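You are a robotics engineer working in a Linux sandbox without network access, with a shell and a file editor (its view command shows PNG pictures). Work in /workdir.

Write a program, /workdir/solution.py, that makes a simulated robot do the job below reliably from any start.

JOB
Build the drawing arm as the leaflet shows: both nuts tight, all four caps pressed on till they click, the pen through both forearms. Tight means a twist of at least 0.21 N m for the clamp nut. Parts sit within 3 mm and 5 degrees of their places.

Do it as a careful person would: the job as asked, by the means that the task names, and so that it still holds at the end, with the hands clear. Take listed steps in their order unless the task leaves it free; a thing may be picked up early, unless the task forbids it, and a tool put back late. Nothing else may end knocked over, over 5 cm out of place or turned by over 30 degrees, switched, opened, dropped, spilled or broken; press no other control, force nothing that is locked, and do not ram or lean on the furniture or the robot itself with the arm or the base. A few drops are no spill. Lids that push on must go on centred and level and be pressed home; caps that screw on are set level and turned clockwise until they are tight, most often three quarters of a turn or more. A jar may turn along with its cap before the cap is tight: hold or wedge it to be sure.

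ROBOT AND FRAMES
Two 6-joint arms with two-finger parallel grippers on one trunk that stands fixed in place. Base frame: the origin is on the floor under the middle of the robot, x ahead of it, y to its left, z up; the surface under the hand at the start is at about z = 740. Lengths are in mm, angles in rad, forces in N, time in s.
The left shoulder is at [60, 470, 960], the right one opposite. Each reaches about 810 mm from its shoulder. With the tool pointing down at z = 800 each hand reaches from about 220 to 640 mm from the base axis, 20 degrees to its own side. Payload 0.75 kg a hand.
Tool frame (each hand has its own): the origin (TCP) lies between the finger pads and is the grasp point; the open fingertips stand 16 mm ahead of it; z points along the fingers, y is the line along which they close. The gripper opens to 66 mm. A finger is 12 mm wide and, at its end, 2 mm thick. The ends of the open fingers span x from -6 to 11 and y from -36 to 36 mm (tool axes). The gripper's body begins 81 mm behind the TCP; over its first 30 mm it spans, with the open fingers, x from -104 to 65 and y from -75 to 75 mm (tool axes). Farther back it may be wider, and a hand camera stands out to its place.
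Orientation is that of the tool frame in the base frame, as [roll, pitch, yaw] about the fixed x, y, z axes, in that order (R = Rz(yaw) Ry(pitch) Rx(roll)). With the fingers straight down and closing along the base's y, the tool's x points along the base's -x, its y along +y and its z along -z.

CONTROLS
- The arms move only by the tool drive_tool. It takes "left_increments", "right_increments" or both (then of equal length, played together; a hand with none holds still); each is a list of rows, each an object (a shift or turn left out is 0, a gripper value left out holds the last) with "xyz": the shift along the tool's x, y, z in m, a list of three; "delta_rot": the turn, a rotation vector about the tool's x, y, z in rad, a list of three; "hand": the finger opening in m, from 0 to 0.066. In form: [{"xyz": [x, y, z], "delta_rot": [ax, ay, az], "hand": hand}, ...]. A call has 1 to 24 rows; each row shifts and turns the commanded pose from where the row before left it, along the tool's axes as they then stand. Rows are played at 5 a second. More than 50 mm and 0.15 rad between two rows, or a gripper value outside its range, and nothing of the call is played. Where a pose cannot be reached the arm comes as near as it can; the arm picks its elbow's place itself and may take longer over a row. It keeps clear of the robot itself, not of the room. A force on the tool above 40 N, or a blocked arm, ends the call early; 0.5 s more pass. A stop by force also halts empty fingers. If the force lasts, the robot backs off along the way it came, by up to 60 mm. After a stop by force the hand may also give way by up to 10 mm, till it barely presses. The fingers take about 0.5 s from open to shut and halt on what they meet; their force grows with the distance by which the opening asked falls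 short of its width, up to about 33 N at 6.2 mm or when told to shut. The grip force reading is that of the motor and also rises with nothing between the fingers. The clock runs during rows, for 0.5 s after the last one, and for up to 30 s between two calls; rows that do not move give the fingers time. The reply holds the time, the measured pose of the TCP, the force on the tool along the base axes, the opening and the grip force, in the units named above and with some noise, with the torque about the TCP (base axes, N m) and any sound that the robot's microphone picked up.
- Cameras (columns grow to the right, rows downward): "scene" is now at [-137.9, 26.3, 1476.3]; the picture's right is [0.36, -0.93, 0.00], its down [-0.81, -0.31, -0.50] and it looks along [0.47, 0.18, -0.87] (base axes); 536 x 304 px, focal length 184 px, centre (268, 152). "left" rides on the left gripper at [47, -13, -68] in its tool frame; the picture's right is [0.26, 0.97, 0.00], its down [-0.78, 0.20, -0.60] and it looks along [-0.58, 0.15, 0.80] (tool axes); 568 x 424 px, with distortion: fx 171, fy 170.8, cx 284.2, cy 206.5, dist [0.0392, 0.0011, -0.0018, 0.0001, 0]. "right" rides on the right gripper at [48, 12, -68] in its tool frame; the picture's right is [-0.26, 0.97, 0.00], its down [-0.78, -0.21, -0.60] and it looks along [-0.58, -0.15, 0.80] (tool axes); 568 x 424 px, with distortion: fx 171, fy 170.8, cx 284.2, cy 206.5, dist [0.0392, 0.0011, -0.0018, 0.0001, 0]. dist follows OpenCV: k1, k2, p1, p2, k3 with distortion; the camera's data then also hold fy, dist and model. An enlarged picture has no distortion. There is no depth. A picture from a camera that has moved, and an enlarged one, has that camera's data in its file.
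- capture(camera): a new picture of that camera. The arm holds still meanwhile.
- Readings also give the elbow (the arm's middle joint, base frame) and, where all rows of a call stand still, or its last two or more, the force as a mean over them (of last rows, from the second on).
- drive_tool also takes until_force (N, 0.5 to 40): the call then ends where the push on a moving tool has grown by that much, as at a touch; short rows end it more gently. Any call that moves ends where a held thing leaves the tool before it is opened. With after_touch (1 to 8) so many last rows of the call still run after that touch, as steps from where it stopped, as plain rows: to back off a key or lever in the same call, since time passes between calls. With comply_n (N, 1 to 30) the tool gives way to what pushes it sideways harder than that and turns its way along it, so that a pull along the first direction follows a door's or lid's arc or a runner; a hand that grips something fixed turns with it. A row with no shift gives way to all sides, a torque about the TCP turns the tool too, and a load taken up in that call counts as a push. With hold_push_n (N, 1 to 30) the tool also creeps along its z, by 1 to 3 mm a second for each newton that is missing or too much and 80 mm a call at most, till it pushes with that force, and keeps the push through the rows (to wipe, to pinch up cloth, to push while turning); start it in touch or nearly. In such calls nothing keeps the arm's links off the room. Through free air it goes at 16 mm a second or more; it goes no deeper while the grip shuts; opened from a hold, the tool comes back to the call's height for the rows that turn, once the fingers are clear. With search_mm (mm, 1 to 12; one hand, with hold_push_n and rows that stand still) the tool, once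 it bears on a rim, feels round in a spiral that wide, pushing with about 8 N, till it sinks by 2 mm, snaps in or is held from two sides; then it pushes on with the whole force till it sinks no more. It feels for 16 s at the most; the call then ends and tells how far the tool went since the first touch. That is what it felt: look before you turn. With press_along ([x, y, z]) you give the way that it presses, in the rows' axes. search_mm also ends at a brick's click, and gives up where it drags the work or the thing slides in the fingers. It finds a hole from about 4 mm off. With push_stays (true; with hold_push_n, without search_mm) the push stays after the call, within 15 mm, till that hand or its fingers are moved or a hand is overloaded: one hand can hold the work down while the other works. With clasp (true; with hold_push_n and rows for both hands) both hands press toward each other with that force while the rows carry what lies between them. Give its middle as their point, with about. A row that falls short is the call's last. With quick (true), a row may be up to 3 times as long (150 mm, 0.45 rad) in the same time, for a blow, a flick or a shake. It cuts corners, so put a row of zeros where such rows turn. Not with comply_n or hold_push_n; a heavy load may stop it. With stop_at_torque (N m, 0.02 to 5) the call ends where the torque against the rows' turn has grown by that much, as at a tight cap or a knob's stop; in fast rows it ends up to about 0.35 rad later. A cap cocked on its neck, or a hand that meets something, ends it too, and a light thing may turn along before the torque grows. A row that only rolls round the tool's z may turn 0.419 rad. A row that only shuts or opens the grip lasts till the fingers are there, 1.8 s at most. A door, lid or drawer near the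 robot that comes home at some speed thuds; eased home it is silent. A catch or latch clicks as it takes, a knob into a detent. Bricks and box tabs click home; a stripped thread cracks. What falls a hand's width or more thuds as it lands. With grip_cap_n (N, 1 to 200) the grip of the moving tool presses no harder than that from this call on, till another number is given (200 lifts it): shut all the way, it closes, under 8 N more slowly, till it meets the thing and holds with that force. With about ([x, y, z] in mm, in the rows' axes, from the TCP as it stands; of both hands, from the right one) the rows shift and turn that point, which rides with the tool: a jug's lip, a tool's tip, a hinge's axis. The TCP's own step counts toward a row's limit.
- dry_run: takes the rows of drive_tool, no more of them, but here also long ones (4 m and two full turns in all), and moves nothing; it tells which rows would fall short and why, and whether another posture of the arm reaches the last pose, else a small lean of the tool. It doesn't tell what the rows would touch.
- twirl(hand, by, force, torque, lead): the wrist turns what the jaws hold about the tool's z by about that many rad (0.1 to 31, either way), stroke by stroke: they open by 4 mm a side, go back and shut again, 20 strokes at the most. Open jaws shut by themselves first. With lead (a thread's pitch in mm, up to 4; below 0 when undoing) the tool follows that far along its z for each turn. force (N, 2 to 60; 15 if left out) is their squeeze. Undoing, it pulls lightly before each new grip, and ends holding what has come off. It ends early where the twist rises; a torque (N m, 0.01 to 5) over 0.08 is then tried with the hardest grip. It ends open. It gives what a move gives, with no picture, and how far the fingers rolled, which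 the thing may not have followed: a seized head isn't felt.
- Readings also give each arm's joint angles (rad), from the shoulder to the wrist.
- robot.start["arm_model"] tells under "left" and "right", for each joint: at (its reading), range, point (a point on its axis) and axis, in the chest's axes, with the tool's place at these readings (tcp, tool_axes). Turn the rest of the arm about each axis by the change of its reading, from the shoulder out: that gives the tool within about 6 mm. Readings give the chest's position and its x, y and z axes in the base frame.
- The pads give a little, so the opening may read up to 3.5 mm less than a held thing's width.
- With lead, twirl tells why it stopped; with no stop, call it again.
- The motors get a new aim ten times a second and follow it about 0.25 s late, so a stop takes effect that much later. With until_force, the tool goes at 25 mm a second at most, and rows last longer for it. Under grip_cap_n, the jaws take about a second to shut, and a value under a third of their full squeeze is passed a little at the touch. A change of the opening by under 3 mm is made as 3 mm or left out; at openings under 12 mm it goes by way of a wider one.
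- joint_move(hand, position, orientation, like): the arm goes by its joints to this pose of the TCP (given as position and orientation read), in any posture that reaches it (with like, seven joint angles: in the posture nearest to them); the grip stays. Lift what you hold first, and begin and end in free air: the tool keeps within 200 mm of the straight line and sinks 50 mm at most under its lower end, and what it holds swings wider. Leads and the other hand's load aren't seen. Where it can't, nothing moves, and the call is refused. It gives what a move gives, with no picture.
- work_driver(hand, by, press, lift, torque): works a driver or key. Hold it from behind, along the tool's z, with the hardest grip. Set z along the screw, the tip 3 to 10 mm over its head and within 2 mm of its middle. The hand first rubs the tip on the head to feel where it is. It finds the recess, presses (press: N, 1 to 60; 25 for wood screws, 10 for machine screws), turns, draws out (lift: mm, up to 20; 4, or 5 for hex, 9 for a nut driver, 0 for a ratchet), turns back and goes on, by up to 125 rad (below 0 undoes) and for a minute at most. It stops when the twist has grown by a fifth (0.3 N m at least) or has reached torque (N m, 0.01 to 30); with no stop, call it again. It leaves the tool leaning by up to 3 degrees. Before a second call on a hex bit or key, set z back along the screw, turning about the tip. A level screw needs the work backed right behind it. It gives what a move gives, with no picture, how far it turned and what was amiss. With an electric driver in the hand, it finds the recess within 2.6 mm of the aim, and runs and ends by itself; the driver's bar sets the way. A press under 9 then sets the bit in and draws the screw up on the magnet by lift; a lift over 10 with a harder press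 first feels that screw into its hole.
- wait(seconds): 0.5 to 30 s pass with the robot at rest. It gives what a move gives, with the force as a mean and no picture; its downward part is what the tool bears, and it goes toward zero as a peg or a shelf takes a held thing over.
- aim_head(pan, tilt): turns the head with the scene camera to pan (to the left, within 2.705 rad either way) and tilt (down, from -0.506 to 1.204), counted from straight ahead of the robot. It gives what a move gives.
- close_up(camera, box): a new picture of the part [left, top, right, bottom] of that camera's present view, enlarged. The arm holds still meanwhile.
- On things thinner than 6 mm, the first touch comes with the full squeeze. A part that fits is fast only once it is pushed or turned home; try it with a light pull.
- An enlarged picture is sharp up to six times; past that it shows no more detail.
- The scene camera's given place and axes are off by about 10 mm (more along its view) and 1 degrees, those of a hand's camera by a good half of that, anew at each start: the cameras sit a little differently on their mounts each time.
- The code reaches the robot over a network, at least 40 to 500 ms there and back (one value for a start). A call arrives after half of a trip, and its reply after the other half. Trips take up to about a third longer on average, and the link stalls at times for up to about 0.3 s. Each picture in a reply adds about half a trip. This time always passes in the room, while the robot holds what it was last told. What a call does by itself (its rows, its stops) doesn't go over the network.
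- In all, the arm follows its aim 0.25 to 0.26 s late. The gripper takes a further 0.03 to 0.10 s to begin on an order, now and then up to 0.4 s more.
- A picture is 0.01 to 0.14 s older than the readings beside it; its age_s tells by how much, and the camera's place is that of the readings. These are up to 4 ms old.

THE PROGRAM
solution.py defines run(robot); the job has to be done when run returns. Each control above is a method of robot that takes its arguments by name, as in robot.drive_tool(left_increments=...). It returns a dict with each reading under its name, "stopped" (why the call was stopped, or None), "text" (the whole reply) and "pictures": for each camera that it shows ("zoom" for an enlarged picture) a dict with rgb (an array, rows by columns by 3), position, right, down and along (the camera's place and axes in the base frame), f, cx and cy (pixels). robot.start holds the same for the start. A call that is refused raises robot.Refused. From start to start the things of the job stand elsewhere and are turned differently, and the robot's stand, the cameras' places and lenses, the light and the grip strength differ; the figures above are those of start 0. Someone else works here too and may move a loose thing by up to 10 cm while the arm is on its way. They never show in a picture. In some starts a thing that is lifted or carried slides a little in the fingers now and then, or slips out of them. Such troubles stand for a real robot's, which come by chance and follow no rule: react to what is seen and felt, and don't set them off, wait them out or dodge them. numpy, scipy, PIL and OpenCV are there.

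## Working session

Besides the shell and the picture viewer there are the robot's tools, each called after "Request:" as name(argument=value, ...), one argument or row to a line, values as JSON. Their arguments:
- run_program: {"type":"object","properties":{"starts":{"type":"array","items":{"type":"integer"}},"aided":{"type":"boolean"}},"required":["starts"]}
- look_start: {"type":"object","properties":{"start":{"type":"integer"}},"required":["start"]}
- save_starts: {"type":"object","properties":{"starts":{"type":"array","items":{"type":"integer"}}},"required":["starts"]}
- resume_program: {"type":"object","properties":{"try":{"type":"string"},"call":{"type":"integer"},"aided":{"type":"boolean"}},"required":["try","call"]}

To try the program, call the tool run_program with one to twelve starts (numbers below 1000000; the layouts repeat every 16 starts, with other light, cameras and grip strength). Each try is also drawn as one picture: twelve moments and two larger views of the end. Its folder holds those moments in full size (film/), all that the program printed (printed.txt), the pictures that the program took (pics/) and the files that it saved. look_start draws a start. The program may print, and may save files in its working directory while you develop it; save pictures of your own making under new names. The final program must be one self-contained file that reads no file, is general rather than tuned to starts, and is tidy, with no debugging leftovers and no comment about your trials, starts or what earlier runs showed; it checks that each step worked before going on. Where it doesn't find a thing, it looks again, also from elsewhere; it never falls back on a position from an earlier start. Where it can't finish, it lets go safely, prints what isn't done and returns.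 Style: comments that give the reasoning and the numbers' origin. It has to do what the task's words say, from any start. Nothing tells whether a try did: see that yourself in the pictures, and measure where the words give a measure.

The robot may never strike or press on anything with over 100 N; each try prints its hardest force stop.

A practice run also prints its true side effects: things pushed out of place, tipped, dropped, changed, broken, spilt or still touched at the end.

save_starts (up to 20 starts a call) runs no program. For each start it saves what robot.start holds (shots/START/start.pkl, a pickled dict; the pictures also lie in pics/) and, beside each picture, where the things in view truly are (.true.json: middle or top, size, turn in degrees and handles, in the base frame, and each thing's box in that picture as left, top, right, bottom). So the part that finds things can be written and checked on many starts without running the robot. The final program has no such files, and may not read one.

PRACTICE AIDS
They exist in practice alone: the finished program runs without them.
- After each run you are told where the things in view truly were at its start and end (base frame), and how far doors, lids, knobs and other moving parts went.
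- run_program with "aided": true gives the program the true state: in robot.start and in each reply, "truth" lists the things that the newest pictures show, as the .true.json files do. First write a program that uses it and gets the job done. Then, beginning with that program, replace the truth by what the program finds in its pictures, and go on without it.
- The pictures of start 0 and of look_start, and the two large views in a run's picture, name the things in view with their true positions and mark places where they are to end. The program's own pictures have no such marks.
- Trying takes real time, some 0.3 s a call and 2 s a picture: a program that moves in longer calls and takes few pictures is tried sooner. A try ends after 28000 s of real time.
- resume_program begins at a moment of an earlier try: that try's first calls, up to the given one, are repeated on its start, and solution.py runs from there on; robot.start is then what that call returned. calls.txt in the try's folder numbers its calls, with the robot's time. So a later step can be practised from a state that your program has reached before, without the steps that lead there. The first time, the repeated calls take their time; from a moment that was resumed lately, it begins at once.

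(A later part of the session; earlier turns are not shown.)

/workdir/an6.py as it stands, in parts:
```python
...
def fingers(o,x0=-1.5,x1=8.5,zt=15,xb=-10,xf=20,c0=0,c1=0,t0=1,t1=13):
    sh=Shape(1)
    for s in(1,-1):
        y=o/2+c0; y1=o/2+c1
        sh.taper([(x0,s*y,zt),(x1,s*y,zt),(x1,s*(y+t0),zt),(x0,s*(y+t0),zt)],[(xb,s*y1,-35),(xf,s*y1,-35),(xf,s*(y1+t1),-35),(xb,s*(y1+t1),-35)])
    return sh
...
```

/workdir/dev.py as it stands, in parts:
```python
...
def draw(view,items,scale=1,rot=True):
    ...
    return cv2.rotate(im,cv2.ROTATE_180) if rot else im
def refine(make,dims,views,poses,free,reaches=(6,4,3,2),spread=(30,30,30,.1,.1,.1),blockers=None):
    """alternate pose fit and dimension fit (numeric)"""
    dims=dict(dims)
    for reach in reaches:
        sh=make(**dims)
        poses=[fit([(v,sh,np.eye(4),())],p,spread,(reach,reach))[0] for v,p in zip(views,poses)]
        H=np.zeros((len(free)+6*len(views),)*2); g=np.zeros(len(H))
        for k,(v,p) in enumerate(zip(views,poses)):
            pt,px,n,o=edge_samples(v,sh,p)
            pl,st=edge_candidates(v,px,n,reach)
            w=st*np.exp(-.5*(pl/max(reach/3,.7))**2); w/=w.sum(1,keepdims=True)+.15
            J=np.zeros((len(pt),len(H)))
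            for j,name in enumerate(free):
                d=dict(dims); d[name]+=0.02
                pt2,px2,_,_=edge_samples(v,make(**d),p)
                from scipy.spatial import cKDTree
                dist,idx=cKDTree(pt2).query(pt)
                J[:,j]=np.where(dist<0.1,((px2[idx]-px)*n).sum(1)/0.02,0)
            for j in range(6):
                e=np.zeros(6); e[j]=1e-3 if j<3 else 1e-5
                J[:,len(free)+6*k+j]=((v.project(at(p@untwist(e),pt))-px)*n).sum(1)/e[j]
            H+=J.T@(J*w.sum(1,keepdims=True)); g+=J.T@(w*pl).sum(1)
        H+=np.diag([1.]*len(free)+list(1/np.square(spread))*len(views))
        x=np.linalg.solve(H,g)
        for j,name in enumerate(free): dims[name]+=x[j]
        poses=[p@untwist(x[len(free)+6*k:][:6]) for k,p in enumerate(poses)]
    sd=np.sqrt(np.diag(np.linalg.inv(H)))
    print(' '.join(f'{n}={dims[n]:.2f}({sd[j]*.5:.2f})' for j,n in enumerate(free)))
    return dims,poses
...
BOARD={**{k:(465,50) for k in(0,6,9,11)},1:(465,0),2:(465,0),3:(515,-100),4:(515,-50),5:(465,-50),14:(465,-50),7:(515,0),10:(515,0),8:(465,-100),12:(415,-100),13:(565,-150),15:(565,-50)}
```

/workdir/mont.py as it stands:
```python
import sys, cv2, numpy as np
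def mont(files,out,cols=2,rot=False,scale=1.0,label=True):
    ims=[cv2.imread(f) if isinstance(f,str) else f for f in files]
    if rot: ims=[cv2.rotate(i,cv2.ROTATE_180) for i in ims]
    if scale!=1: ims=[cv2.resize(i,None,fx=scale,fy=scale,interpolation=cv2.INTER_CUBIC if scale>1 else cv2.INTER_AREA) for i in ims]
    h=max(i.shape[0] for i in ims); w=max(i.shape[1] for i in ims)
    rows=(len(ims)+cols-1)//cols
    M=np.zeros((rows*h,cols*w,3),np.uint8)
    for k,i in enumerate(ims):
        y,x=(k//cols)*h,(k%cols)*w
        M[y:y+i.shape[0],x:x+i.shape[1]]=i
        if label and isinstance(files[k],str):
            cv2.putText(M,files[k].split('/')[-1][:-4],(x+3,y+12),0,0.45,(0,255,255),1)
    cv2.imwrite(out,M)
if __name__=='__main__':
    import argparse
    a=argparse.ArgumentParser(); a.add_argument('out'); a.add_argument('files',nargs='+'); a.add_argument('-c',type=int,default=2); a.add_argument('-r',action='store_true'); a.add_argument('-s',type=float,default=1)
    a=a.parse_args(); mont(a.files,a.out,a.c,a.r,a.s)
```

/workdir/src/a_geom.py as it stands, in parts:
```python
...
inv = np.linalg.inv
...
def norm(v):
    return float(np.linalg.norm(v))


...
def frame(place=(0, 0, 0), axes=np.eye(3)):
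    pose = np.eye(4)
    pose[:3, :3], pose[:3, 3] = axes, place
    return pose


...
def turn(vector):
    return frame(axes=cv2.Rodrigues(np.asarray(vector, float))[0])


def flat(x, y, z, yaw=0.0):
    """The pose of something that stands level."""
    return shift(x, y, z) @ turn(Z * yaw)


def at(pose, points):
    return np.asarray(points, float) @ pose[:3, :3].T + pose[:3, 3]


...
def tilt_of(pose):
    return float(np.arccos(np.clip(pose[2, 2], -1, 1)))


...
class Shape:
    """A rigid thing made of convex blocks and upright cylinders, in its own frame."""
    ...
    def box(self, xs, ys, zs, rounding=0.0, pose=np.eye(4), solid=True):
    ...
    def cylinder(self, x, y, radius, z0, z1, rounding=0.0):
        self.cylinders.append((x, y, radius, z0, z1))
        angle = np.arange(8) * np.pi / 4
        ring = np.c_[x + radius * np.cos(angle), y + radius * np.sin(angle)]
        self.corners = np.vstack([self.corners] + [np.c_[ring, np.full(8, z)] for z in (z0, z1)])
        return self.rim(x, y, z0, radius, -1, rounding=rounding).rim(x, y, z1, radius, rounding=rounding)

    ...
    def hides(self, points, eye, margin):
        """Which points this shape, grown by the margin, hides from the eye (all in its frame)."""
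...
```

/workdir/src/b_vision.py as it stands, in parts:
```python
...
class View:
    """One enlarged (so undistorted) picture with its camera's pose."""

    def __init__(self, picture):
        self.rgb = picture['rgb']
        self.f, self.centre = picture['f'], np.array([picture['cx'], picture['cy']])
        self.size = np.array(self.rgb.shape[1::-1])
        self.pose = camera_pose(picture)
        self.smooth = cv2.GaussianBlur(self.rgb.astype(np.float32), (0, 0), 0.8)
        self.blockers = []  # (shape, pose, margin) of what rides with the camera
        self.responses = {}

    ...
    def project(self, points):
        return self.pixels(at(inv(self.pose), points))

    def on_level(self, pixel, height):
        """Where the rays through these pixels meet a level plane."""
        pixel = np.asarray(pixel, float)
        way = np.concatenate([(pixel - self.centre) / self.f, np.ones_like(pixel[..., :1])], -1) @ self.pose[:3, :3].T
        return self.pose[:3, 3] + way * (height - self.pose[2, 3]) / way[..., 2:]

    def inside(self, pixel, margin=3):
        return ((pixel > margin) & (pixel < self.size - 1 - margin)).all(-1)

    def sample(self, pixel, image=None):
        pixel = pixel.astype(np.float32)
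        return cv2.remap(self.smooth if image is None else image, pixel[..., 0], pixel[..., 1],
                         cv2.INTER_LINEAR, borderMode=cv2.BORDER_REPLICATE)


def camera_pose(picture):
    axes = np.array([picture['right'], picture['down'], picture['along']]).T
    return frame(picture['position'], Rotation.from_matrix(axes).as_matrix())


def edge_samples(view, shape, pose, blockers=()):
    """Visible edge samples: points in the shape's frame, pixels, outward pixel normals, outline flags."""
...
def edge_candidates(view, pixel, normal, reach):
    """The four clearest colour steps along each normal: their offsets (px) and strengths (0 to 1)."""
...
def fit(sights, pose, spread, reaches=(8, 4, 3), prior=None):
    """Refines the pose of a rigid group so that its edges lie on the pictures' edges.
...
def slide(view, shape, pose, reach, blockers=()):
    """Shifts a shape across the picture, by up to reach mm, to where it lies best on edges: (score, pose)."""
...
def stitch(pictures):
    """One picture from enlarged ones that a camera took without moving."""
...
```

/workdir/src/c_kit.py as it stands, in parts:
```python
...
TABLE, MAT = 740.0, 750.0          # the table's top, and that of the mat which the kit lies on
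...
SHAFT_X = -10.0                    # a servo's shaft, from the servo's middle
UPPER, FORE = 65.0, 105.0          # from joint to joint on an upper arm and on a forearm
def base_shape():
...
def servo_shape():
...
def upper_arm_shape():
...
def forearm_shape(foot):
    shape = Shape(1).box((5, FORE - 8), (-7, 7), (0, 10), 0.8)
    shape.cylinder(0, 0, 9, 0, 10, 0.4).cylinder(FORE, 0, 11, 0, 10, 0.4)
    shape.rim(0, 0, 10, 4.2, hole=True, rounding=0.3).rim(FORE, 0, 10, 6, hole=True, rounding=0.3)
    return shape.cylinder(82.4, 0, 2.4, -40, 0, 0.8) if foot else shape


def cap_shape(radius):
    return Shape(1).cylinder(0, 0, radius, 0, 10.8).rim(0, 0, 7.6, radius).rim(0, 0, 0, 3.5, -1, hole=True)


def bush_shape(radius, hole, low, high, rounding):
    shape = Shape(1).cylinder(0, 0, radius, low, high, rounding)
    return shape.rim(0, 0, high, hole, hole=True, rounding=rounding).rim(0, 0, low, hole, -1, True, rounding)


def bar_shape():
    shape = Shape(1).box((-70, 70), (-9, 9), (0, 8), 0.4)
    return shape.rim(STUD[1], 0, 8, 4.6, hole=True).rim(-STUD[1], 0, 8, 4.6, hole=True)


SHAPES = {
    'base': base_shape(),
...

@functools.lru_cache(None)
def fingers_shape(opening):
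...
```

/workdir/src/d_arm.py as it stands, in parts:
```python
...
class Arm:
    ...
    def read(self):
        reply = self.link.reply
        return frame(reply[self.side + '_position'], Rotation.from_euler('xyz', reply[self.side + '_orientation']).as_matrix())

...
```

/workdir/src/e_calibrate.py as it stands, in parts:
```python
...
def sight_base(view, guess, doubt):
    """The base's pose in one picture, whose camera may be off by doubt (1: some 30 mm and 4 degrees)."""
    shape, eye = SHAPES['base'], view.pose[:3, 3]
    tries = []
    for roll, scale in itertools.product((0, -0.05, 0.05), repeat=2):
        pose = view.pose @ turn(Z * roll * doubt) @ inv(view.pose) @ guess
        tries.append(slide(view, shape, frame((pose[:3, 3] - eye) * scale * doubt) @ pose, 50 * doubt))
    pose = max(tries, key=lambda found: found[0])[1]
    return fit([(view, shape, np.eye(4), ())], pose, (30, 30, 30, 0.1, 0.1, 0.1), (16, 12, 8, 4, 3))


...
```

View /workdir/v/b.png

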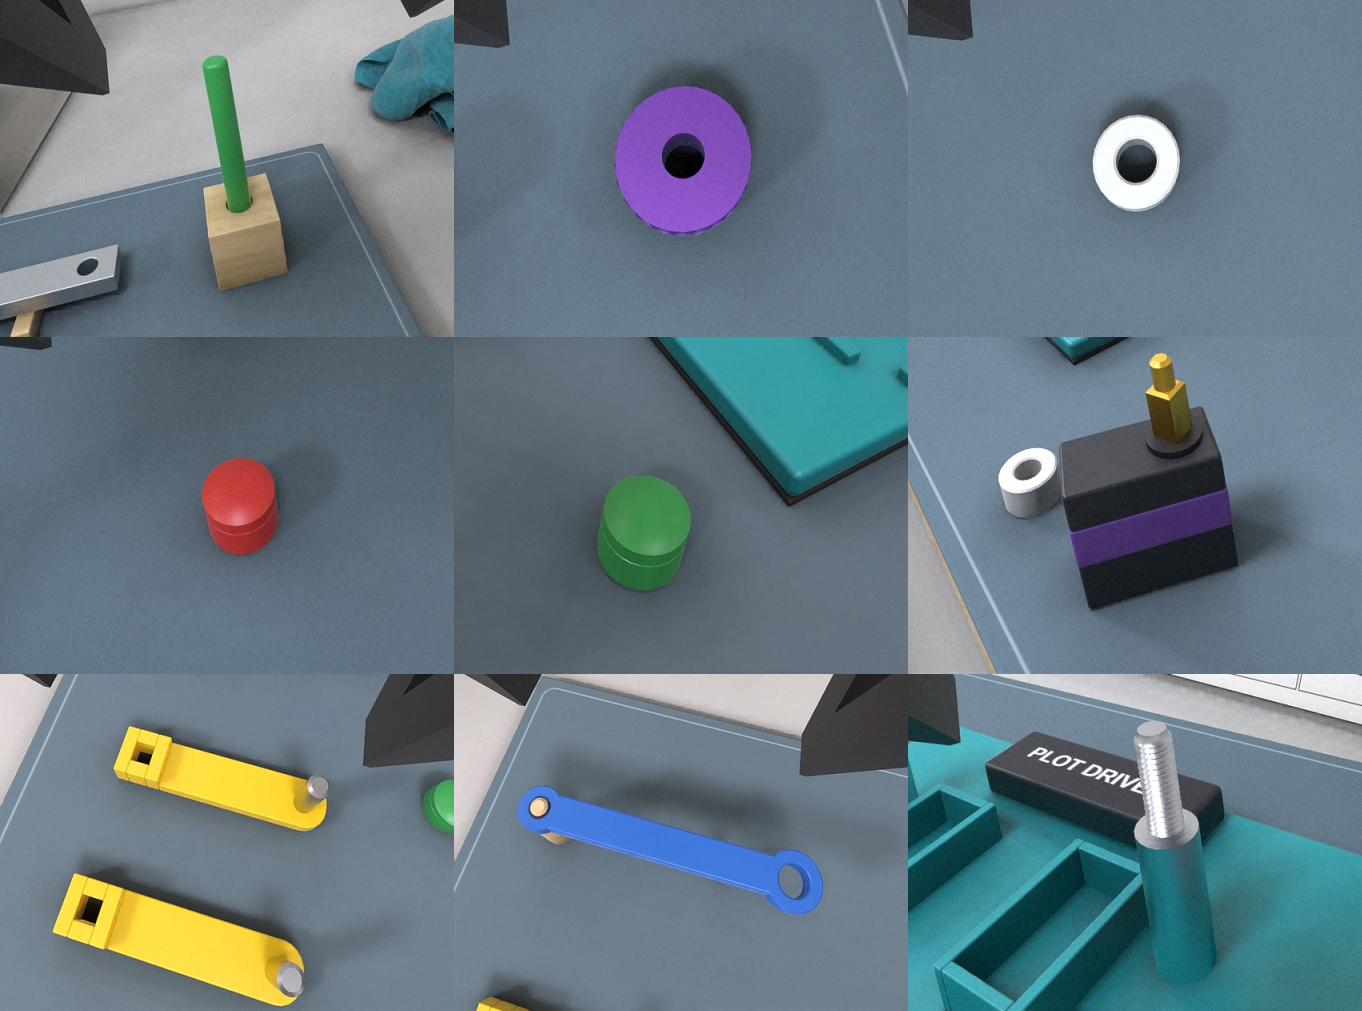

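```bash
cd /workdir && python3 - <<'EOF'
import re
s=open('src/c_kit.py').read()
old=s[s.index("SHAPES = {"):s.index("@functools.lru_cache(None)")]
new='''def pen_shape():
    shape = Shape(1).cylinder(0, 0, 5.5, 12, 105, 1.0)
    shape.corners = np.vstack([shape.corners, [0, 0, 0]])
    return shape


BASE = base_shape()
MAT_SHAPE = Shape(6).box((-182, 167), (-391, 425.5), (-10, 0))  # in the frame of the base as it first stands

# Paints: hue (degrees), saturation and value, each from and to, with the mat's colour scaled to MAT_COLOUR.
MAT_COLOUR = np.array([105.0, 125.0, 140.0])
TEAL, PURPLE, GREEN = (160, 198, 0.43, 1, 0.2, 9), (250, 295, 0.3, 1, 0.15, 9), (105, 155, 0.3, 1, 0.15, 9)
YELLOW, ORANGE, RED = (40, 62, 0.55, 1, 0.35, 9), (14, 33, 0.55, 1, 0.35, 9), (340, 372, 0.4, 1, 0.2, 9)
BLUE, BLACK = (208, 235, 0.5, 1, 0.25, 9), (0, 360, 0, 0.3, 0, 0.36)
WHITE, GREY = (0, 360, 0, 0.16, 0.6, 9), (0, 360, 0, 0.14, 0.3, 9)

UPRIGHT, OVER = np.eye(4), turn(X * np.pi)
SIDES = [turn(X * np.pi / 2), turn(-X * np.pi / 2)]
ENDS = [turn(Y * np.pi / 2), turn(-Y * np.pi / 2)]


class Kind:
    """What is known about one kind of part.

    rests: the ways it can lie. fold: how many turns about its z look alike (24 for round parts).
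    grips: (middle of the pads, line of closing, width, cost). stand: (height it is kept at, the stand's shape).
    """

    def __init__(self, name, count, shape, paints, rests, fold, grips, stand=None):
        self.name, self.count, self.shape, self.paints = name, count, shape, paints
        self.rests, self.fold, self.grips, self.stand = rests, fold, grips, stand
        self.middle = (shape.corners.min(0) + shape.corners.max(0)) / 2
        self.radius = float(np.linalg.norm(shape.corners - self.middle, axis=1).max())
        self.alike = [turn(Z * 2 * np.pi * k / fold) for k in range(fold)]

    def lying(self, rest, x, y, level, yaw):
        """Its pose when it lies on a level with its middle at x, y."""
        pose = turn(Z * yaw) @ rest
        return frame([*([x, y] - at(pose, self.middle)[:2]), level - at(pose, self.shape.corners)[:, 2].min()]) @ pose


def along(places, height, width, best):
    """Grips across a long part; the farther from the best place, the more a push turns it in the fingers."""
    return [((x, 0, height), Y, width, abs(x - best) / 60) for x in places]


def sleepers(x, length, width):
    return 8.0, Shape(3).box((x - length / 2, x + length / 2), (-width / 2, width / 2), (-8, -0.5))


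SERVO = Kind('servo', 2, servo_shape(), [PURPLE, BLACK], [UPRIGHT] + SIDES + ENDS, 1,
             along([8, 0], 27, 20, 4) + [((0, 0, 27), X, 40, 0.2), ((0, 0, 19), X, 40, 0.3), ((0, 0, 19), Y, 20, 0.3)])
SLATE = Kind('slate', 1, Shape().box((-55, 55), (-28, 28), (0, 6), 0.6), [WHITE], [UPRIGHT], 2,
             along([0, -12, 12], 5.5, 56, 0), sleepers(0, 85, 68))
BAR = Kind('clamp bar', 1, bar_shape(), [GREY], [UPRIGHT], 2, along([0, -20, 20, -38, 38], 5.5, 18, 0), sleepers(0, 70, 30))
NUT = Kind('nut', 2, bush_shape(14, 4.4, 2, 14, 0), [PURPLE], [UPRIGHT, SIDES[0]], 24, [((0, 0, 8), Y, 28, 0)])
UPPER_ARM = Kind('upper arm', 2, upper_arm_shape(), [YELLOW], [UPRIGHT, turn(Y * 0.33) @ OVER] + SIDES, 1,
                 along([0], 7, 18, 0) + along([18, 32, 46], 5.5, 18, 0) + [((UPPER, 0, 25), X, 8, 1.5)])
SHAFT_CAP = Kind('shaft cap', 2, cap_shape(9), [GREEN], [UPRIGHT, OVER, SIDES[0]], 24, [((0, 0, 6.5), Y, 18, 0)])
RING = Kind('ring', 2, bush_shape(9, 4.2, 0, 10, 0.4), [WHITE], [UPRIGHT, SIDES[0]], 24, [((0, 0, 5.5), Y, 18, 0)])
FOOTED = Kind('footed forearm', 1, forearm_shape(True), [BLUE], [UPRIGHT, OVER] + SIDES, 1,
              along([22, 38, 54, 70], 5.5, 14, 10) + [((82.4, 0, -22), X, 4.8, 1.5)],
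              (40.0, Shape(3).cylinder(0, 0, 8, -40, -0.5).cylinder(0, 0, 3.5, -0.5, 10)))
PLAIN = Kind('plain forearm', 1, forearm_shape(False), [ORANGE], [UPRIGHT], 1,
             along([22, 38, 54, 70], 5.5, 14, 10), sleepers(54, 70, 28))
ELBOW_CAP = Kind('elbow cap', 2, cap_shape(7.5), [RED], [UPRIGHT, OVER, SIDES[0]], 24, [((0, 0, 6.5), Y, 15, 0)])
PEN = Kind('pen', 1, pen_shape(), [GREEN], [UPRIGHT, SIDES[0]], 24, [((0, 0, 88), Y, 11, 0), ((0, 0, 76), Y, 11, 0.3)],
           (0.0, Shape(3).box((-17, 17), (-17, 17), (0, 36))))
KINDS = [SERVO, SLATE, BAR, NUT, UPPER_ARM, SHAFT_CAP, RING, FOOTED, PLAIN, ELBOW_CAP, PEN]


'''
s=s.replace(old,new); open('src/c_kit.py','w').write(s)
s=open('src/e_calibrate.py').read().replace("SHAPES['base']","BASE"); open('src/e_calibrate.py','w').write(s)
s=open('src/b_vision.py').read()
s=s.replace('''    def __init__(self, picture):
        self.rgb = picture['rgb']''','''    def __init__(self, picture, gain=1.0):
        self.rgb, self.gain = picture['rgb'], gain''')
s=s.replace('''

def camera_pose(picture):''','''
    @functools.cached_property
    def hsv(self):
        return cv2.cvtColor((self.smooth * self.gain / 255).astype(np.float32), cv2.COLOR_RGB2HSV)

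    def painted(self, *paints):
        """Which pixels show one of these paints."""
        if paints not in self.responses:
            hue, saturation, value = np.moveaxis(self.hsv, 2, 0)
            self.responses[paints] = np.any([((hue - h0) % 360 <= h1 - h0) & (saturation >= s0) & (saturation <= s1)
                                             & (value >= v0) & (value <= v1)
                                             for h0, h1, s0, s1, v0, v1 in paints], 0).astype(np.uint8)
        return self.responses[paints]


def camera_pose(picture):''')
open('src/b_vision.py','w').write(s)
EOF
cat > src/f_world.py <<'EOF'
# ----------------------------------------------------------------------------------------------
# The world: where everything is believed to be, and how parts are found in pictures.
# ----------------------------------------------------------------------------------------------

class Part:
    def __init__(self, kind, pose):
        self.kind, self.shape, self.pose = kind, kind.shape, pose
        self.seated = False

    @property
    def middle(self):
        return at(self.pose, self.kind.middle)


class World:
    def __init__(self, base):
        self.base, self.mat = base, base
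        self.parts, self.stands = [], []

    def move_base(self, pose):
        for part in self.parts:
            if part.seated:
                part.pose = pose @ inv(self.base) @ part.pose
        self.base = pose

    def level(self, points, margin=0.0):
        """The height of the table, the mat or the base's plate under each point."""
        x, y, _ = at(inv(self.mat), points).T
        (x0, y0, _), (x1, y1, _) = MAT_SHAPE.corners.min(0) - margin, MAT_SHAPE.corners.max(0) + margin
        on_plate = (np.abs(at(inv(self.base), points)[..., :2]) < np.array([117.5, 100]) + margin).all(-1)
        return np.where(on_plate, MAT + 10, np.where((x > x0) & (x < x1) & (y > y0) & (y < y1), MAT, TABLE))

    def in_bounds(self, point):
        """Whether a point is on the table and before the leaflet, whose drawings have the parts' colours."""
        x, y, _ = at(inv(self.mat), point)
        return -265 < x < 188 and -640 < y < 560

    def solids(self, *without):
        return ([(BASE, self.base)] + self.stands
                + [(part.shape, part.pose) for part in self.parts if part not in without])

    def blockers(self, point, *without):
        """What may hide things near a point."""
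        return [(shape, pose, -0.3) for shape, pose in self.solids(*without)
                if np.linalg.norm(at(pose, shape.corners)[:, :2] - point[:2], axis=1).min() < 120]


def mat_gain(view, base):
    """What brings this camera's colours to the standard ones, from the mat on both sides of the base."""
    pixel = view.project(at(base, [(x, k * y, 0) for x in range(-150, 151, 15) for y in (112, 125) for k in (1, -1)]))
    pixel = pixel[view.inside(pixel)]
    return MAT_COLOUR / view.sample(pixel[None])[0]


def likeness(view, kind, pose, blockers):
    """How well a pose explains a picture, up to 1: edges where they should be, and the paint inside them only."""
    point, pixel, normal, outline = edge_samples(view, kind.shape, pose, blockers)
    if outline.sum() < 10:
        return 0.0
    scale = view.f / at(inv(view.pose) @ pose, kind.middle)[2]
    place, strength = edge_candidates(view, pixel, normal, 4)
    edges = ((strength > 0.05) & (np.abs(place) < max(1.0, 0.3 * scale))).any(1).mean()
    paint = view.painted(*kind.paints).astype(np.float32)
    inner, outer = (view.sample((pixel + k * max(2.0, scale) * normal)[None, outline], paint).mean() for k in (-1, 1))
    return float(0.6 * edges + 0.25 * inner + 0.15 * (1 - outer))


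def refine(views, kind, pose, blockers, lift=1.0, lean=0.01, reaches=(8, 4, 3)):
    """Fits a part that rests; lift (mm) and lean (rad) are the doubts of its height and its tilt."""
    pivot = frame(at(pose, kind.middle))
    offset = inv(pivot) @ pose
    pivot, _, _ = fit([(view, kind.shape, offset, blockers) for view in views], pivot, (8, 8, lift, lean, lean, 0.2), reaches)
    return pivot @ offset


def blobs(view, kind):
    """The middles (px) of the patches that have a kind's paint and could be one of its parts by their size."""
    scale = view.f / max(at(inv(view.pose), view.on_level(view.centre * 0 + view.size / 2, MAT))[2], 80)
    masks = [view.painted(kind.paints[0])]
    if kind.paints[0] in (WHITE, GREY):
        # The table is nearly white too: keep what is brighter than its surroundings.
        value = view.hsv[..., 2]
        size = int(2.6 * kind.radius * scale) | 1
        masks.append(masks[0] & (value > 1.08 * cv2.blur(value, (size, size))))
    found = []
    for mask in masks:
        core = np.ones((int(1.5 * scale) | 1,) * 2) if scale > 2 else np.ones((3, 3))
        _, _, stats, middles = cv2.connectedComponentsWithStats(cv2.morphologyEx(mask, cv2.MORPH_OPEN, core))
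        for (_, _, width, height, area), middle in zip(stats[1:], middles[1:]):
            if area > 2.5 * kind.radius * scale ** 2 and max(width, height) < 3.2 * kind.radius * scale:
                if all(norm(middle - other) > 4 * scale for other in found):
                    found.append(middle)
    return found


def guesses(view, world, kind, pixel, first):
    """Every way that a part may lie behind a pixel. At the first look the long parts are on their stands."""
    poses = []
    for rest in kind.rests[:1] if first and kind.stand else kind.rests:
        height = at(kind.lying(rest, 0, 0, 0, 0), kind.middle)[2]
        levels = {float(world.level(view.on_level(pixel, level + height))) for level in (TABLE, MAT, MAT + 10)}
        if kind.stand and rest is UPRIGHT:
            on_stand = MAT + kind.stand[0] + kind.shape.corners[:, 2].min()
            levels = {on_stand} if first else levels | {on_stand}
        upright = abs(rest[2, 2]) > 0.99
        turns = [0] if upright and kind.fold == 24 else np.arange(0, 2 * np.pi / (kind.fold if upright else 1), np.pi / 15)
        poses += [kind.lying(rest, *view.on_level(pixel, level + height)[:2], level, yaw) for level in levels for yaw in turns]
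    return poses


def recognise(view, world, kind, poses, without=(), lift=1.0):
    """The best of some guesses at a part's pose, fitted to a picture: (likeness, pose)."""
    blockers = world.blockers(at(poses[0], kind.middle), *without)
    slid = sorted((slide(view, kind.shape, pose, 5 + 0.35 * kind.radius, blockers) for pose in poses), key=lambda s: -s[0])
    found, tried = [], []
    for _, pose in slid:
        # The best two guesses for each way of lying are worth a fit.
        if sum(norm(pose[2, :3] - other) < 0.1 for other in tried) < 2:
            tried.append(pose[2, :3])
            pose = refine([view], kind, pose, blockers, lift)
            found.append((likeness(view, kind, pose, blockers), pose))
    score, pose = max(found, key=lambda f: f[0])
    if np.ptp(world.level(at(pose, kind.shape.corners), 4)) > 0 or score < 0.7:
        # Over an edge, or on something else, it may lean.
        for lean in [np.zeros(3)] + [0.28 * turn(Z * k * np.pi / 4)[:3, 0] for k in range(8)]:
            centre = frame(at(pose, kind.middle))
            other = slide(view, kind.shape, centre @ turn(lean) @ inv(centre) @ pose, 8, blockers)[1]
            other = refine([view], kind, other, blockers, max(lift, 3), 0.2)
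            found.append((likeness(view, kind, other, blockers) - 0.04, other))
    return max(found, key=lambda f: f[0])
EOF
sed -i 's/^def refine(make/def refine_dims(make/' dev.py
cat > an13.py <<'EOF'
from dev import *
import time
np.set_printoptions(suppress=True,linewidth=200,precision=1)
def load(run):
    D=pickle.load(open(f'runs/{run}/log.pkl','rb'))
    v=View(stitch([t[0] for t in D['tiles'][2:]]))
    b=BOARD[int(run.split('start')[1])%16]; base=flat(b[0]+7.5,b[1],MAT)
    seen,share,_=sight_base(v,base,.5)
    seen,share,_=fit([(v,BASE,np.eye(4),()),(v,MAT_SHAPE,np.eye(4),())],seen,(10,10,10,.02,.02,.02),(12,8,4,3))
    v.pose=base@inv(seen)@v.pose; v.gain=np.median(mat_gain(v,base),0)
    T={}
    for t in D['tiles']:
        for e in t[1] or []: T[e['name'],tuple(np.round(np.array(e['centre'])/5))]=e
    return v,World(base),list(T.values()),share
if __name__=='__main__':
  for run in sys.argv[1:]:
    v,w,T,share=load(run); print(run,share,v.gain); items=[]; t0=time.time()
    for k in KINDS:
        out=[]
        for px in blobs(v,k):
            if not w.in_bounds(v.on_level(px,MAT+k.middle[2])): continue
            s,p=recognise(v,w,k,guesses(v,w,k,px,True)); c=at(p,k.middle)
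            e=min(T,key=lambda e:norm(np.array(e['centre'])-c))
            out.append((s,f"{s:.2f} t{np.degrees(tilt_of(p)):.0f} "+(f"{e['name'][:5]}{c-e['centre']}" if norm(c-e['centre'])<30 else f'@{c}')))
            if s>.6: items.append((k.shape,p))
        print('  ',k.name,' | '.join(o[1] for o in sorted(out)[::-1][:k.count+2]),len(out))
    print(time.time()-t0)
    cv2.imwrite(f'v/{run}.png',draw(v,items+[(MAT_SHAPE,w.mat)],1,False))
EOF
python3 an13.py 013_start6 013_start14 013_start1
```

```text
013_start6 0.9034045922406968 [1.  1.  1.1]
   servo 0.81 t90 servo[ 4.5  2.2 -7. ] | 0.77 t89 servo[0.9 0.4 1.1] | 0.41 t90 clamp[-10.3   7.8   9.5] | 0.39 t90 clamp[12.4  8.7 11.3] 4
   slate 0.86 t0 drawi[ 0.8  1.1 -0.8] | 0.62 t0 clamp[13.7 14.7  6. ] | 0.54 t19 @[310.4  -1.8 772.9] 6
   clamp bar 0.94 t1 clamp[ 1.6 -1.  -1.1] | 0.94 t1 clamp[ 1.7 -1.  -1.2] | 0.71 t16 @[574.   79.2 752. ] 8
   nut 0.83 t0 clamp[ 3.4 -0.6 -1.7] | 0.82 t0 clamp[ 3.4 -2.4 -1.6] | 0.63 t110 servo[11.4 -6.8  2.7] | 0.45 t90 servo[ -7.6  -4.6 -10.5] 4
   upper arm 0.86 t0 upper[-3.5 -2.5  4.3] | 0.85 t0 upper[-4.  -2.7  4.4] | 0.51 t66 servo[-6.3  3.2  4.5] 3
   shaft cap 0.90 t0 shaft[ 0.7  0.7 -0.7] | 0.90 t0 shaft[ 1.3 -0.2 -1.1] 2
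   ring 0.96 t0 space[ 0.7 -0.2 -0.5] | 0.90 t0 space[ 1.5 -1.4 -1.1] | 0.64 t90 @[ 659.  -370.5  748.3] | 0.62 t90 @[441.7 371.7 753.9] 43
   footed forearm 0.86 t1 foote[ 7.6  4.1 -7.4] 1
   plain forearm 0.93 t0 plain[ 0.6 -1.1  0.1] 1
   elbow cap 0.91 t0 elbow[ 1.2 -1.6 -0.7] | 0.91 t0 elbow[ 1.2 -2.5 -0.7] 2
   pen 0.98 t0 felt [17.7 -8.7  0.5] | 0.41 t19 @[326.7 221.1 815.5] | 0.39 t15 @[228.5  13.  792.1] 3
14.961225509643555
013_start14 0.9136633663366337 [1. 1. 1.]
   servo 0.79 t0 servo[ 1.   0.1 -1.2] | 0.44 t108 clamp[-15.8  14.9  10. ] | 0.41 t58 clamp[-0.2 -2.3 23.5] 3
   slate 0.88 t0 drawi[ 0.7  0.7 -0.2] | 0.57 t0 clamp[12.5  5.4  7.9] | 0.52 t0 @[307.1 305.9 772.5] 10
   clamp bar 0.94 t0 clamp[ 0.7 -0.4  0.5] | 0.94 t0 clamp[ 2.3 -1.  -1.2] | 0.69 t13 @[289.8 290.5 762.3] 11
   nut 0.94 t0 clamp[ 3.7 -4.1 -1.8] | 0.84 t0 clamp[ 3.4  1.  -1.7] | 0.48 t0 servo[  8.1  -7.3 -17.3] 3
   upper arm 0.85 t0 upper[-3.7 -1.2  4.4] | 0.85 t0 upper[-3.2 -0.9  4.2] 2
   shaft cap 0.90 t0 shaft[ 1.1  0.8 -0.7] | 0.88 t0 shaft[ 1.   0.5 -0.6] 2
   ring 0.95 t0 space[ 1.5 -1.5 -0.7] | 0.90 t0 space[ 1.4 -1.3 -1.3] | 0.76 t67 @[220.9 361.4 748.9] | 0.65 t34 @[295.7 202.9 756.1] 33
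   footed forearm 0.88 t1 foote[ 8.4  4.2 -8. ] 1
   plain forearm 0.94 t0 plain[ 1.1 -0.2 -0. ] 1
   elbow cap 0.92 t0 elbow[ 1.3 -1.9 -0.7] | 0.92 t0 elbow[ 1.4 -1.6 -0.7] 2
   pen 0.98 t0 felt [ 18.1 -11.5   0.5] | 0.36 t14 @[308.2  86.3 793.8] | 0.31 t0 @[448.3 210.8 813.7] 3
11.269985437393188
013_start1 0.9140253565768621 [1.1 1.1 1.2]
   servo 0.78 t0 servo[-5.2 -1.6  6.2] | 0.76 t0 servo[-4.9  1.1  7.8] | 0.44 t90 @[ 486.9 -455.7  756.6] | 0.43 t90 clamp[-19.3  13.3   6. ] 4
   slate 0.92 t0 drawi[ 0.9  1.  -1.1] | 0.78 t18 @[196.2 419.  747.3] | 0.62 t0 clamp[13.7 15.1  5.9] 8
   clamp bar 0.93 t0 clamp[ 1.6 -1.  -1.2] | 0.92 t0 clamp[ 2.6 -1.4 -2.2] | 0.62 t28 @[ 219.7 -471.2  762.7] 7
   nut 0.86 t0 @[ 504.8 -465.1  745.3] | 0.79 t0 clamp[ 3.   1.4 -1.6] | 0.51 t99 servo[-13.    7.1 -20.5] | 0.51 t80 servo[ -4.6  -4.1 -14.6] 4
   upper arm 0.87 t0 upper[-3.4 -2.1  4.2] | 0.85 t0 upper[-3.9 -2.2  4.4] 2
   shaft cap 0.88 t0 shaft[ 0.5  0.2 -0.6] | 0.87 t0 shaft[ 0.6  0.4 -0.7] 2
   ring 0.88 t0 space[ 1.4 -1.5 -1.2] | 0.85 t0 space[ 1.8 -0.7 -1.7] | 0.63 t90 @[ 655.  -427.   747.6] | 0.61 t68 @[293.2 281.4 756.7] 41
   footed forearm 0.86 t1 foote[ 8.6  4.  -8.2] 1
   plain forearm 0.94 t0 plain[ 0.5 -1.1 -0. ] 1
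   elbow cap 0.91 t0 elbow[ 0.7 -1.5 -0.7] | 0.90 t0 elbow[ 1.4 -2.4 -0.6] 2
   pen 0.98 t0 felt [16.4 -9.7  1.6] | 0.37 t17 @[277.1  74.4 804.3] | 0.35 t16 @[319.  133.3 793.1] 3
13.502619981765747
```

```bash
cd /workdir && python3 - <<'EOF'
from an13 import *
v,w,T,share=load('013_start6')
seen=set()
for e in T:
    if e['name'] not in seen: seen.add(e['name']); print(e)
a=cv2.imread('v/013_start6.png'); b=cv2.imread('v/013_start14.png')
mont([a[0:130,1040:1180],a[190:320,460:600],a[390:520,490:630],b[250:380,530:670]],'v/a.png',4,False,2.5)
EOF
```

```text
{'name': 'drawing slate', 'centre': [365.0, 300.0, 761.0], 'size': [110.0, 56.0, 6.0], 'yaw': -90.0, 'tilt': 0, 'foot_top_z': [758.0, 764.0]}
{'name': 'servo motor', 'centre': [239.0, 164.0, 750.0], 'size': [20.0, 40.0, 60.0], 'yaw': -22.0, 'tilt': 90, 'foot_top_z': [740.0, 760.0]}
{'name': 'upper arm', 'centre': [485.0, 398.0, 768.0], 'size': [83.0, 18.0, 36.0], 'yaw': -90.0, 'tilt': 0, 'foot_top_z': [750.0, 786.0]}
{'name': 'spacer ring', 'centre': [296.0, -42.0, 755.0], 'size': [18.0, 18.0, 10.0], 'yaw': -39.0, 'tilt': 0, 'foot_top_z': [750.0, 760.0]}
{'name': 'footed forearm', 'centre': [565.0, 382.0, 775.0], 'size': [125.0, 22.0, 50.0], 'yaw': -90.0, 'tilt': 0, 'foot_top_z': [750.0, 800.0]}
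{'name': 'plain forearm', 'centre': [495.0, -203.0, 763.0], 'size': [125.0, 22.0, 10.0], 'yaw': -90.0, 'tilt': 0, 'foot_top_z': [758.0, 768.0]}
{'name': 'clamp bar', 'centre': [575.0, -190.0, 762.0], 'size': [140.0, 18.0, 8.0], 'yaw': -90.0, 'tilt': 0, 'foot_top_z': [758.0, 766.0]}
{'name': 'felt pen', 'centre': [574.0, -320.0, 802.0], 'size': [11.0, 11.0, 105.0], 'yaw': -90.0, 'tilt': 1, 'foot_top_z': [750.0, 855.0]}
{'name': 'shaft cap', 'centre': [332.0, 216.0, 756.0], 'size': [18.0, 18.0, 13.0], 'yaw': 61.0, 'tilt': 0, 'foot_top_z': [750.0, 763.0]}
{'name': 'elbow cap', 'centre': [372.0, -406.0, 746.0], 'size': [15.0, 15.0, 13.0], 'yaw': -102.0, 'tilt': 0, 'foot_top_z': [740.0, 753.0]}
{'name': 'clamp nut', 'centre': [620.0, -71.0, 757.0], 'size': [28.0, 28.0, 14.0], 'yaw': 167.0, 'tilt': 0, 'foot_top_z': [750.0, 764.0]}
{'name': 'teal t-shirt', 'centre': [650.0, -539.0, 775.0], 'corners': [[550.0, -511.0, 746.0], [587.0, -641.0, 747.0], [735.0, -577.0, 750.0], [718.0, -430.0, 744.0]], 'top_z': 868.0, 'own_corners': [[655.0, -458.0, 742.0], [673.0, -534.0, 741.0], [552.0, -555.0, 741.0], [723.0, -478.0, 743.0]], 'lies_open': 0.17, 'neck': [598.0, -631.0, 742.0]}
```

View /workdir/v/a.png

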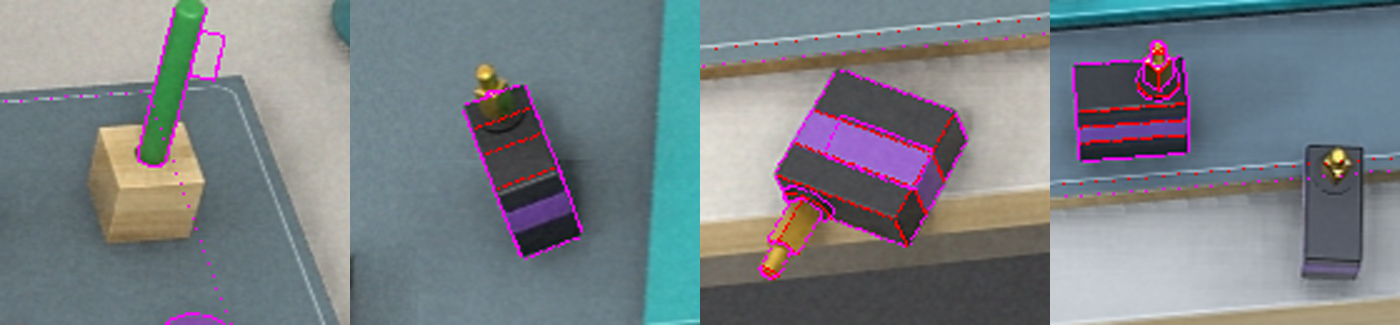

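```bash
cd /workdir && python3 - <<'EOF'
s=open('src/c_kit.py').read()
s=s.replace('''BLUE, BLACK = (208, 235, 0.5, 1, 0.25, 9), (0, 360, 0, 0.3, 0, 0.36)''','''BLUE, BLACK, BRASS = (208, 235, 0.5, 1, 0.25, 9), (0, 360, 0, 0.3, 0, 0.43), (30, 62, 0.5, 1, 0.12, 9)''')
s=s.replace('''    grips: (middle of the pads, line of closing, width, cost). stand: (height it is kept at, the stand's shape).
    """

    def __init__(self, name, count, shape, paints, rests, fold, grips, stand=None):''','''    grips: (middle of the pads, line of closing, width, cost). stand: (height it is kept at, the stand's shape).
    marks: (paint, points that show it) to find the part by, where that is not simply its one paint at its middle.
    """

    def __init__(self, name, count, shape, paints, rests, fold, grips, stand=None, marks=()):''')
s=s.replace('''        self.rests, self.fold, self.grips, self.stand = rests, fold, grips, stand
''','''        self.rests, self.fold, self.grips, self.stand, self.marks = rests, fold, grips, stand, marks
''')
s=s.replace('''SERVO = Kind('servo', 2, servo_shape(), [PURPLE, BLACK], [UPRIGHT] + SIDES + ENDS, 1,
             along([8, 0], 27, 20, 4) + [((0, 0, 27), X, 40, 0.2), ((0, 0, 19), X, 40, 0.3), ((0, 0, 19), Y, 20, 0.3)])''',
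'''SERVO = Kind('servo', 2, servo_shape(), [PURPLE, BLACK, BRASS], [UPRIGHT] + SIDES + ENDS, 1,
             along([8, 0], 27, 20, 4) + [((0, 0, 27), X, 40, 0.2), ((0, 0, 19), X, 40, 0.3), ((0, 0, 19), Y, 20, 0.3)],
             marks=[(BRASS, [(SHAFT_X, 0, z) for z in (43, 47, 51, 55)]),
                    (PURPLE, [(k * x, k * y, 20) for x, y in ((20, 0), (10, 10), (-10, 10)) for k in (1, -1)])])''')
s=s.replace('''           (0.0, Shape(3).box((-17, 17), (-17, 17), (0, 36))))''','''           (0.0, Shape(3).box((-17, 17), (-17, 17), (0, 36))), [(GREEN, [(0, 0, z) for z in (45, 70, 95)])])''')
open('src/c_kit.py','w').write(s)
s=open('src/f_world.py').read()
s=s[:s.index("def likeness(")]+'''def likeness(view, kind, pose, blockers):
    """How well a pose explains a picture, up to 1: edges where they should be, and the paint inside them only."""
    _, pixel, normal, outline = edge_samples(view, kind.shape, pose, blockers)
    if outline.sum() < 10:
        return 0.0
    scale = view.f / at(inv(view.pose) @ pose, kind.middle)[2]
    place, strength = edge_candidates(view, pixel, normal, 4)
    edges = ((strength > 0.05) & (np.abs(place) < max(1.0, 0.3 * scale))).any(1).mean()
    mask = view.painted(*kind.paints).astype(np.float32)
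    inner, outer = (view.sample((pixel + k * max(2.0, scale) * normal)[None, outline], mask).mean() for k in (-1, 1))
    score = 0.6 * edges + 0.25 * inner + 0.15 * (1 - outer)
    for paint, points in kind.marks:
        points, eye = np.array(points, float), view.pose[:3, 3]
        shown = ~kind.shape.hides(points, at(inv(pose), eye), -6) & view.inside(view.project(at(pose, points)))
        for other, other_pose, margin in [*view.blockers, *blockers]:
            shown &= ~other.hides(at(inv(other_pose) @ pose, points), at(inv(other_pose), eye), margin)
        if shown.any():
            share = view.sample(view.project(at(pose, points[None, shown])), view.painted(paint).astype(np.float32)).mean()
            score -= 0.4 * max(0.5 - share, 0)
    return float(score)


def refine(views, kind, pose, blockers, lift=1.0, lean=0.01, reaches=(8, 4, 3)):
    """Fits a part that rests; lift (mm) and lean (rad) are the doubts of its height and its tilt."""
    pivot = frame(at(pose, kind.middle))
    offset = inv(pivot) @ pose
    pivot, _, _ = fit([(view, kind.shape, offset, blockers) for view in views], pivot, (8, 8, lift, lean, lean, 0.2), reaches)
    return pivot @ offset


def patches(view, world, kind):
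    """The patches of a kind's paint that could be one of its parts by their size: (pixel, point of the part there)."""
    found = []
    for paint, points in kind.marks or [(kind.paints[0], [kind.middle])]:
        point, masks = np.mean(points, 0), [view.painted(paint)]
        middle = view.on_level(view.size / 2, MAT)
        scale = view.f / np.clip(at(inv(view.pose), middle)[2], 100, 900)  # px a mm, roughly
        if paint in (WHITE, GREY):
            # The table is nearly white too: keep what is brighter than its surroundings.
            value = view.hsv[..., 2]
            masks.append(masks[0] & (value > 1.08 * cv2.blur(value, (int(2.6 * kind.radius * scale),) * 2)))
        least = 15 if len(kind.marks) > 1 else 3 * kind.radius  # mm2
        for mask in masks:
            mask = cv2.morphologyEx(mask, cv2.MORPH_OPEN, np.ones((max(3, int(1.5 * scale) | 1),) * 2))
            _, _, stats, pixels = cv2.connectedComponentsWithStats(mask)
            for (_, _, width, height, area), pixel in zip(stats[1:], pixels[1:]):
                if (area > least * scale ** 2 and max(width, height) < 3.2 * kind.radius * scale
                        and world.in_bounds(view.on_level(pixel, MAT + max(point[2], 5)))
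                        and all(norm(pixel - other) > 4 * scale for other, _ in found)):
                    found.append((pixel, point))
    return found


def guesses(view, world, kind, pixel, point, first):
    """Every way that a part may lie with that point behind a pixel. At first the long parts are on their stands."""
    poses = []
    for rest in kind.rests[:1] if first and kind.stand else kind.rests:
        upright = abs(rest[2, 2]) > 0.99
        height = at(kind.lying(rest, 0, 0, 0, 0), point)[2]
        levels = {float(world.level(view.on_level(pixel, level + height))) for level in (TABLE, MAT, MAT + 10)}
        if kind.stand and rest is UPRIGHT:
            on_stand = MAT + kind.stand[0] + kind.shape.corners[:, 2].min()
            levels = {on_stand} if first else levels | {on_stand}
        for level, yaw in itertools.product(levels, np.arange(0, 2 * np.pi / (kind.fold if upright else 1), np.pi / 12)):
            pose = kind.lying(rest, 0, 0, level, yaw)
            poses.append(frame(view.on_level(pixel, level + height) - at(pose, point)) @ pose)
    return poses


def recognise(view, world, kind, poses, without=(), lift=1.0):
    """The best of some guesses at a part's pose, fitted to a picture: (likeness, pose)."""
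    blockers = world.blockers(at(poses[0], kind.middle), *without)
    slid = sorted((slide(view, kind.shape, pose, 5 + 0.3 * kind.radius, blockers) for pose in poses), key=lambda s: -s[0])
    found, tried = [], []
    for _, pose in slid:
        # The best two guesses for each way of lying are worth a fit.
        if sum(norm(pose[2, :3] - other) < 0.1 for other in tried) < 2:
            tried.append(pose[2, :3])
            pose = refine([view], kind, pose, blockers, lift)
            found.append((likeness(view, kind, pose, blockers), pose))
    score, pose = max(found, key=lambda f: f[0])
    if 0.5 < score < 0.8 or score > 0.5 and np.ptp(world.level(at(pose, kind.shape.corners), 4)) > 0:
        # Over an edge, or on something else, it may lean.
        centre = frame(at(pose, kind.middle))
        leaning = [slide(view, kind.shape, centre @ turn(0.28 * turn(Z * k * np.pi / 4)[:3, 0]) @ inv(centre) @ pose, 8, blockers)
                   for k in range(8)]
        for other in [pose] + [other for _, other in sorted(leaning, key=lambda s: -s[0])[:2]]:
            other = refine([view], kind, other, blockers, max(lift, 3), 0.2)
            found.append((likeness(view, kind, other, blockers) - 0.04, other))
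    return max(found, key=lambda f: f[0])


def find_parts(view, world, first):
    """The loose parts in a picture of the whole mat, as many of each kind as are still to be built in."""
    taken, parts = [part for part in world.parts if part.seated], []

    def claimed(pixel):
        return any(cv2.pointPolygonTest(cv2.convexHull(view.project(at(part.pose, part.shape.corners)).astype(np.float32)),
                                        tuple(pixel), True) > -2 for part in taken + parts)

    # The kinds with a plain paint of their own come first, so that their patches need not be tried for the others.
    for kind in (UPPER_ARM, FOOTED, PLAIN, ELBOW_CAP, SHAFT_CAP, PEN, NUT, SLATE, BAR, SERVO, RING):
        wanted = kind.count - sum(part.kind is kind for part in taken)
        found = [recognise(view, world, kind, guesses(view, world, kind, pixel, point, first), world.loose())
                 for pixel, point in patches(view, world, kind) if wanted and not claimed(pixel)]
        for score, pose in sorted(found, key=lambda f: -f[0]):
            part = Part(kind, pose)
            part.score = score
            if (wanted and score > (0.7 if kind in (NUT, SHAFT_CAP) else 0.55) and not claimed(view.project(part.middle))
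                    and all(other is not kind or norm(place - part.middle) > 8 for other, place in world.refuted)):
                parts.append(part)
                wanted -= 1
    return parts
'''
s=s.replace('''        self.parts, self.stands = [], []
''','''        self.parts, self.stands = [], []
        self.refuted = []  # (kind, place) where a closer look found no such part

    def loose(self):
        return [part for part in self.parts if not part.seated]
''')
open('src/f_world.py','w').write(s)
s=open('an13.py').read()
s=s[:s.index("    for k in KINDS:")]+'''    P=find_parts(v,w,True); out=''
    for k in KINDS:
        out+='\\n  '+k.name+':' if 0 else ' #'+k.name+':'
        for p in P:
            if p.kind is k:
                c=p.middle; e=min(T,key=lambda e:norm(np.array(e['centre'])-c)); d=norm((c-e['centre'])[:2])
                out+=f" {p.score:.2f}"+(f"/t{np.degrees(tilt_of(p.pose)):.0f}vs{e.get('tilt')}" if tilt_of(p.pose)>.1 or e.get('tilt',0)>5 else '')+(f'/d{d:.0f}' if d>4.5 else '')
        if sum(p.kind is k for p in P)<k.count: out+=' MISSING'
    print(out,'%.0fs'%(time.time()-t0))
    cv2.imwrite(f'v/{run}.png',draw(v,[(p.shape,p.pose) for p in P]+[(MAT_SHAPE,w.mat)],1,False))
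'''
open('an13.py','w').write(s)
EOF
python3 an13.py 013_start6 013_start14 013_start1 012_start{0,3,4,7,9,13}
```

```text
013_start6 0.9034045922406968 [1.  1.  1.1]
 #servo: 0.86/t90vs90 0.64 #slate: 0.86 #clamp bar: 0.94 #nut: 0.83 0.82 #upper arm: 0.86 0.85 #shaft cap: 0.90 0.90 #ring: 0.96 0.90 #footed forearm: 0.85/d10 #plain forearm: 0.93 #elbow cap: 0.91 0.91 #pen: 0.87/d5 8s
013_start14 0.9136633663366337 [1. 1. 1.]
 #servo: 0.77 0.59/t121vs16/d5 #slate: 0.88 #clamp bar: 0.94 #nut: 0.94/d6 0.84 #upper arm: 0.86 0.85 #shaft cap: 0.90 0.88 #ring: 0.95 0.90 #footed forearm: 0.88/d9 #plain forearm: 0.94 #elbow cap: 0.92 0.92 #pen: 0.89/d5 6s
013_start1 0.9140253565768621 [1.1 1.1 1.2]
 #servo: 0.81 0.79 #slate: 0.92 #clamp bar: 0.93 #nut: 0.86/d118 0.79 #upper arm: 0.87 0.85/d5 #shaft cap: 0.88 0.87 #ring: 0.88 0.85 #footed forearm: 0.86/d10 #plain forearm: 0.94 #elbow cap: 0.91 0.90/t0vs180 #pen: 0.86 7s
012_start0 0.9156769596199525 [1.  1.1 1.1]
 #servo: 0.84 0.79 #slate: 0.88 #clamp bar: 0.95 #nut: 0.89/d76 0.84 #upper arm: 0.85 0.84 #shaft cap: 0.91 0.90 #ring: 0.90 0.83 #footed forearm: 0.86/d11 #plain forearm: 0.94 #elbow cap: 0.77/t33vs90 0.77/t90vs90 #pen: 0.82 8s
012_start3 0.894395730080061 [1.  1.  1.1]
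 #servo: 0.78 MISSING #slate: 0.83/d9 #clamp bar: 0.92 #nut: 0.79 0.77/d100 #upper arm: 0.84/d5 0.83/d5 #shaft cap: 0.92 0.90 #ring: 0.96 0.77 #footed forearm: 0.83/d10 #plain forearm: 0.92 #elbow cap: 0.91 0.74/t90vs90 #pen: 0.91/t14vs1/d6 8s
012_start4 0.9216152019002375 [1.1 1.1 1.2]
 #servo: 0.58/d7 MISSING #slate: 0.94 #clamp bar: 0.92 #nut: 0.86/d75 0.83 #upper arm: 0.85 0.84/d5 #shaft cap: 0.91 0.90 #ring: 0.94 0.89 #footed forearm: 0.84/d10 #plain forearm: 0.93 #elbow cap: 0.90 0.90/t0vs180 #pen: 0.92/t13vs1/d7 6s
012_start7 0.918167580266249 [1.2 1.2 1.2]
 #servo: 0.82 0.79 #slate: 0.91 #clamp bar: 0.94 #nut: 0.88/d88 0.82 #upper arm: 0.85 0.85 #shaft cap: 0.90 0.89 #ring: 0.94 0.74 #footed forearm: 0.83/d12 #plain forearm: 0.93 #elbow cap: 0.90 0.90 #pen: 0.93/t13vs1/d5 9s
012_start9 0.9164356435643565 [1.3 1.4 1.4]
 #servo: 0.78 MISSING #slate: 0.76 #clamp bar: 0.93 #nut: 0.86/d87 0.81 #upper arm: 0.85 0.85 #shaft cap: 0.89 0.89 #ring: 0.88 0.73 #footed forearm: 0.86/d10 #plain forearm: 0.93 #elbow cap: 0.90/t0vs180 0.89 #pen: 0.81 6s
012_start13 0.9098095580309019 [1.  1.1 1.2]
 #servo: 0.84 0.82/d5 #slate: 0.82/d9 #clamp bar: 0.87 #nut: 0.88 0.81/d163 #upper arm: 0.85/d5 0.85/d5 #shaft cap: 0.89 0.79 #ring: 0.91 0.75/t90vs0/d153 #footed forearm: 0.82/d12 #plain forearm: 0.92 #elbow cap: 0.91 0.65/t15vs180 #pen: 0.81 7s
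```

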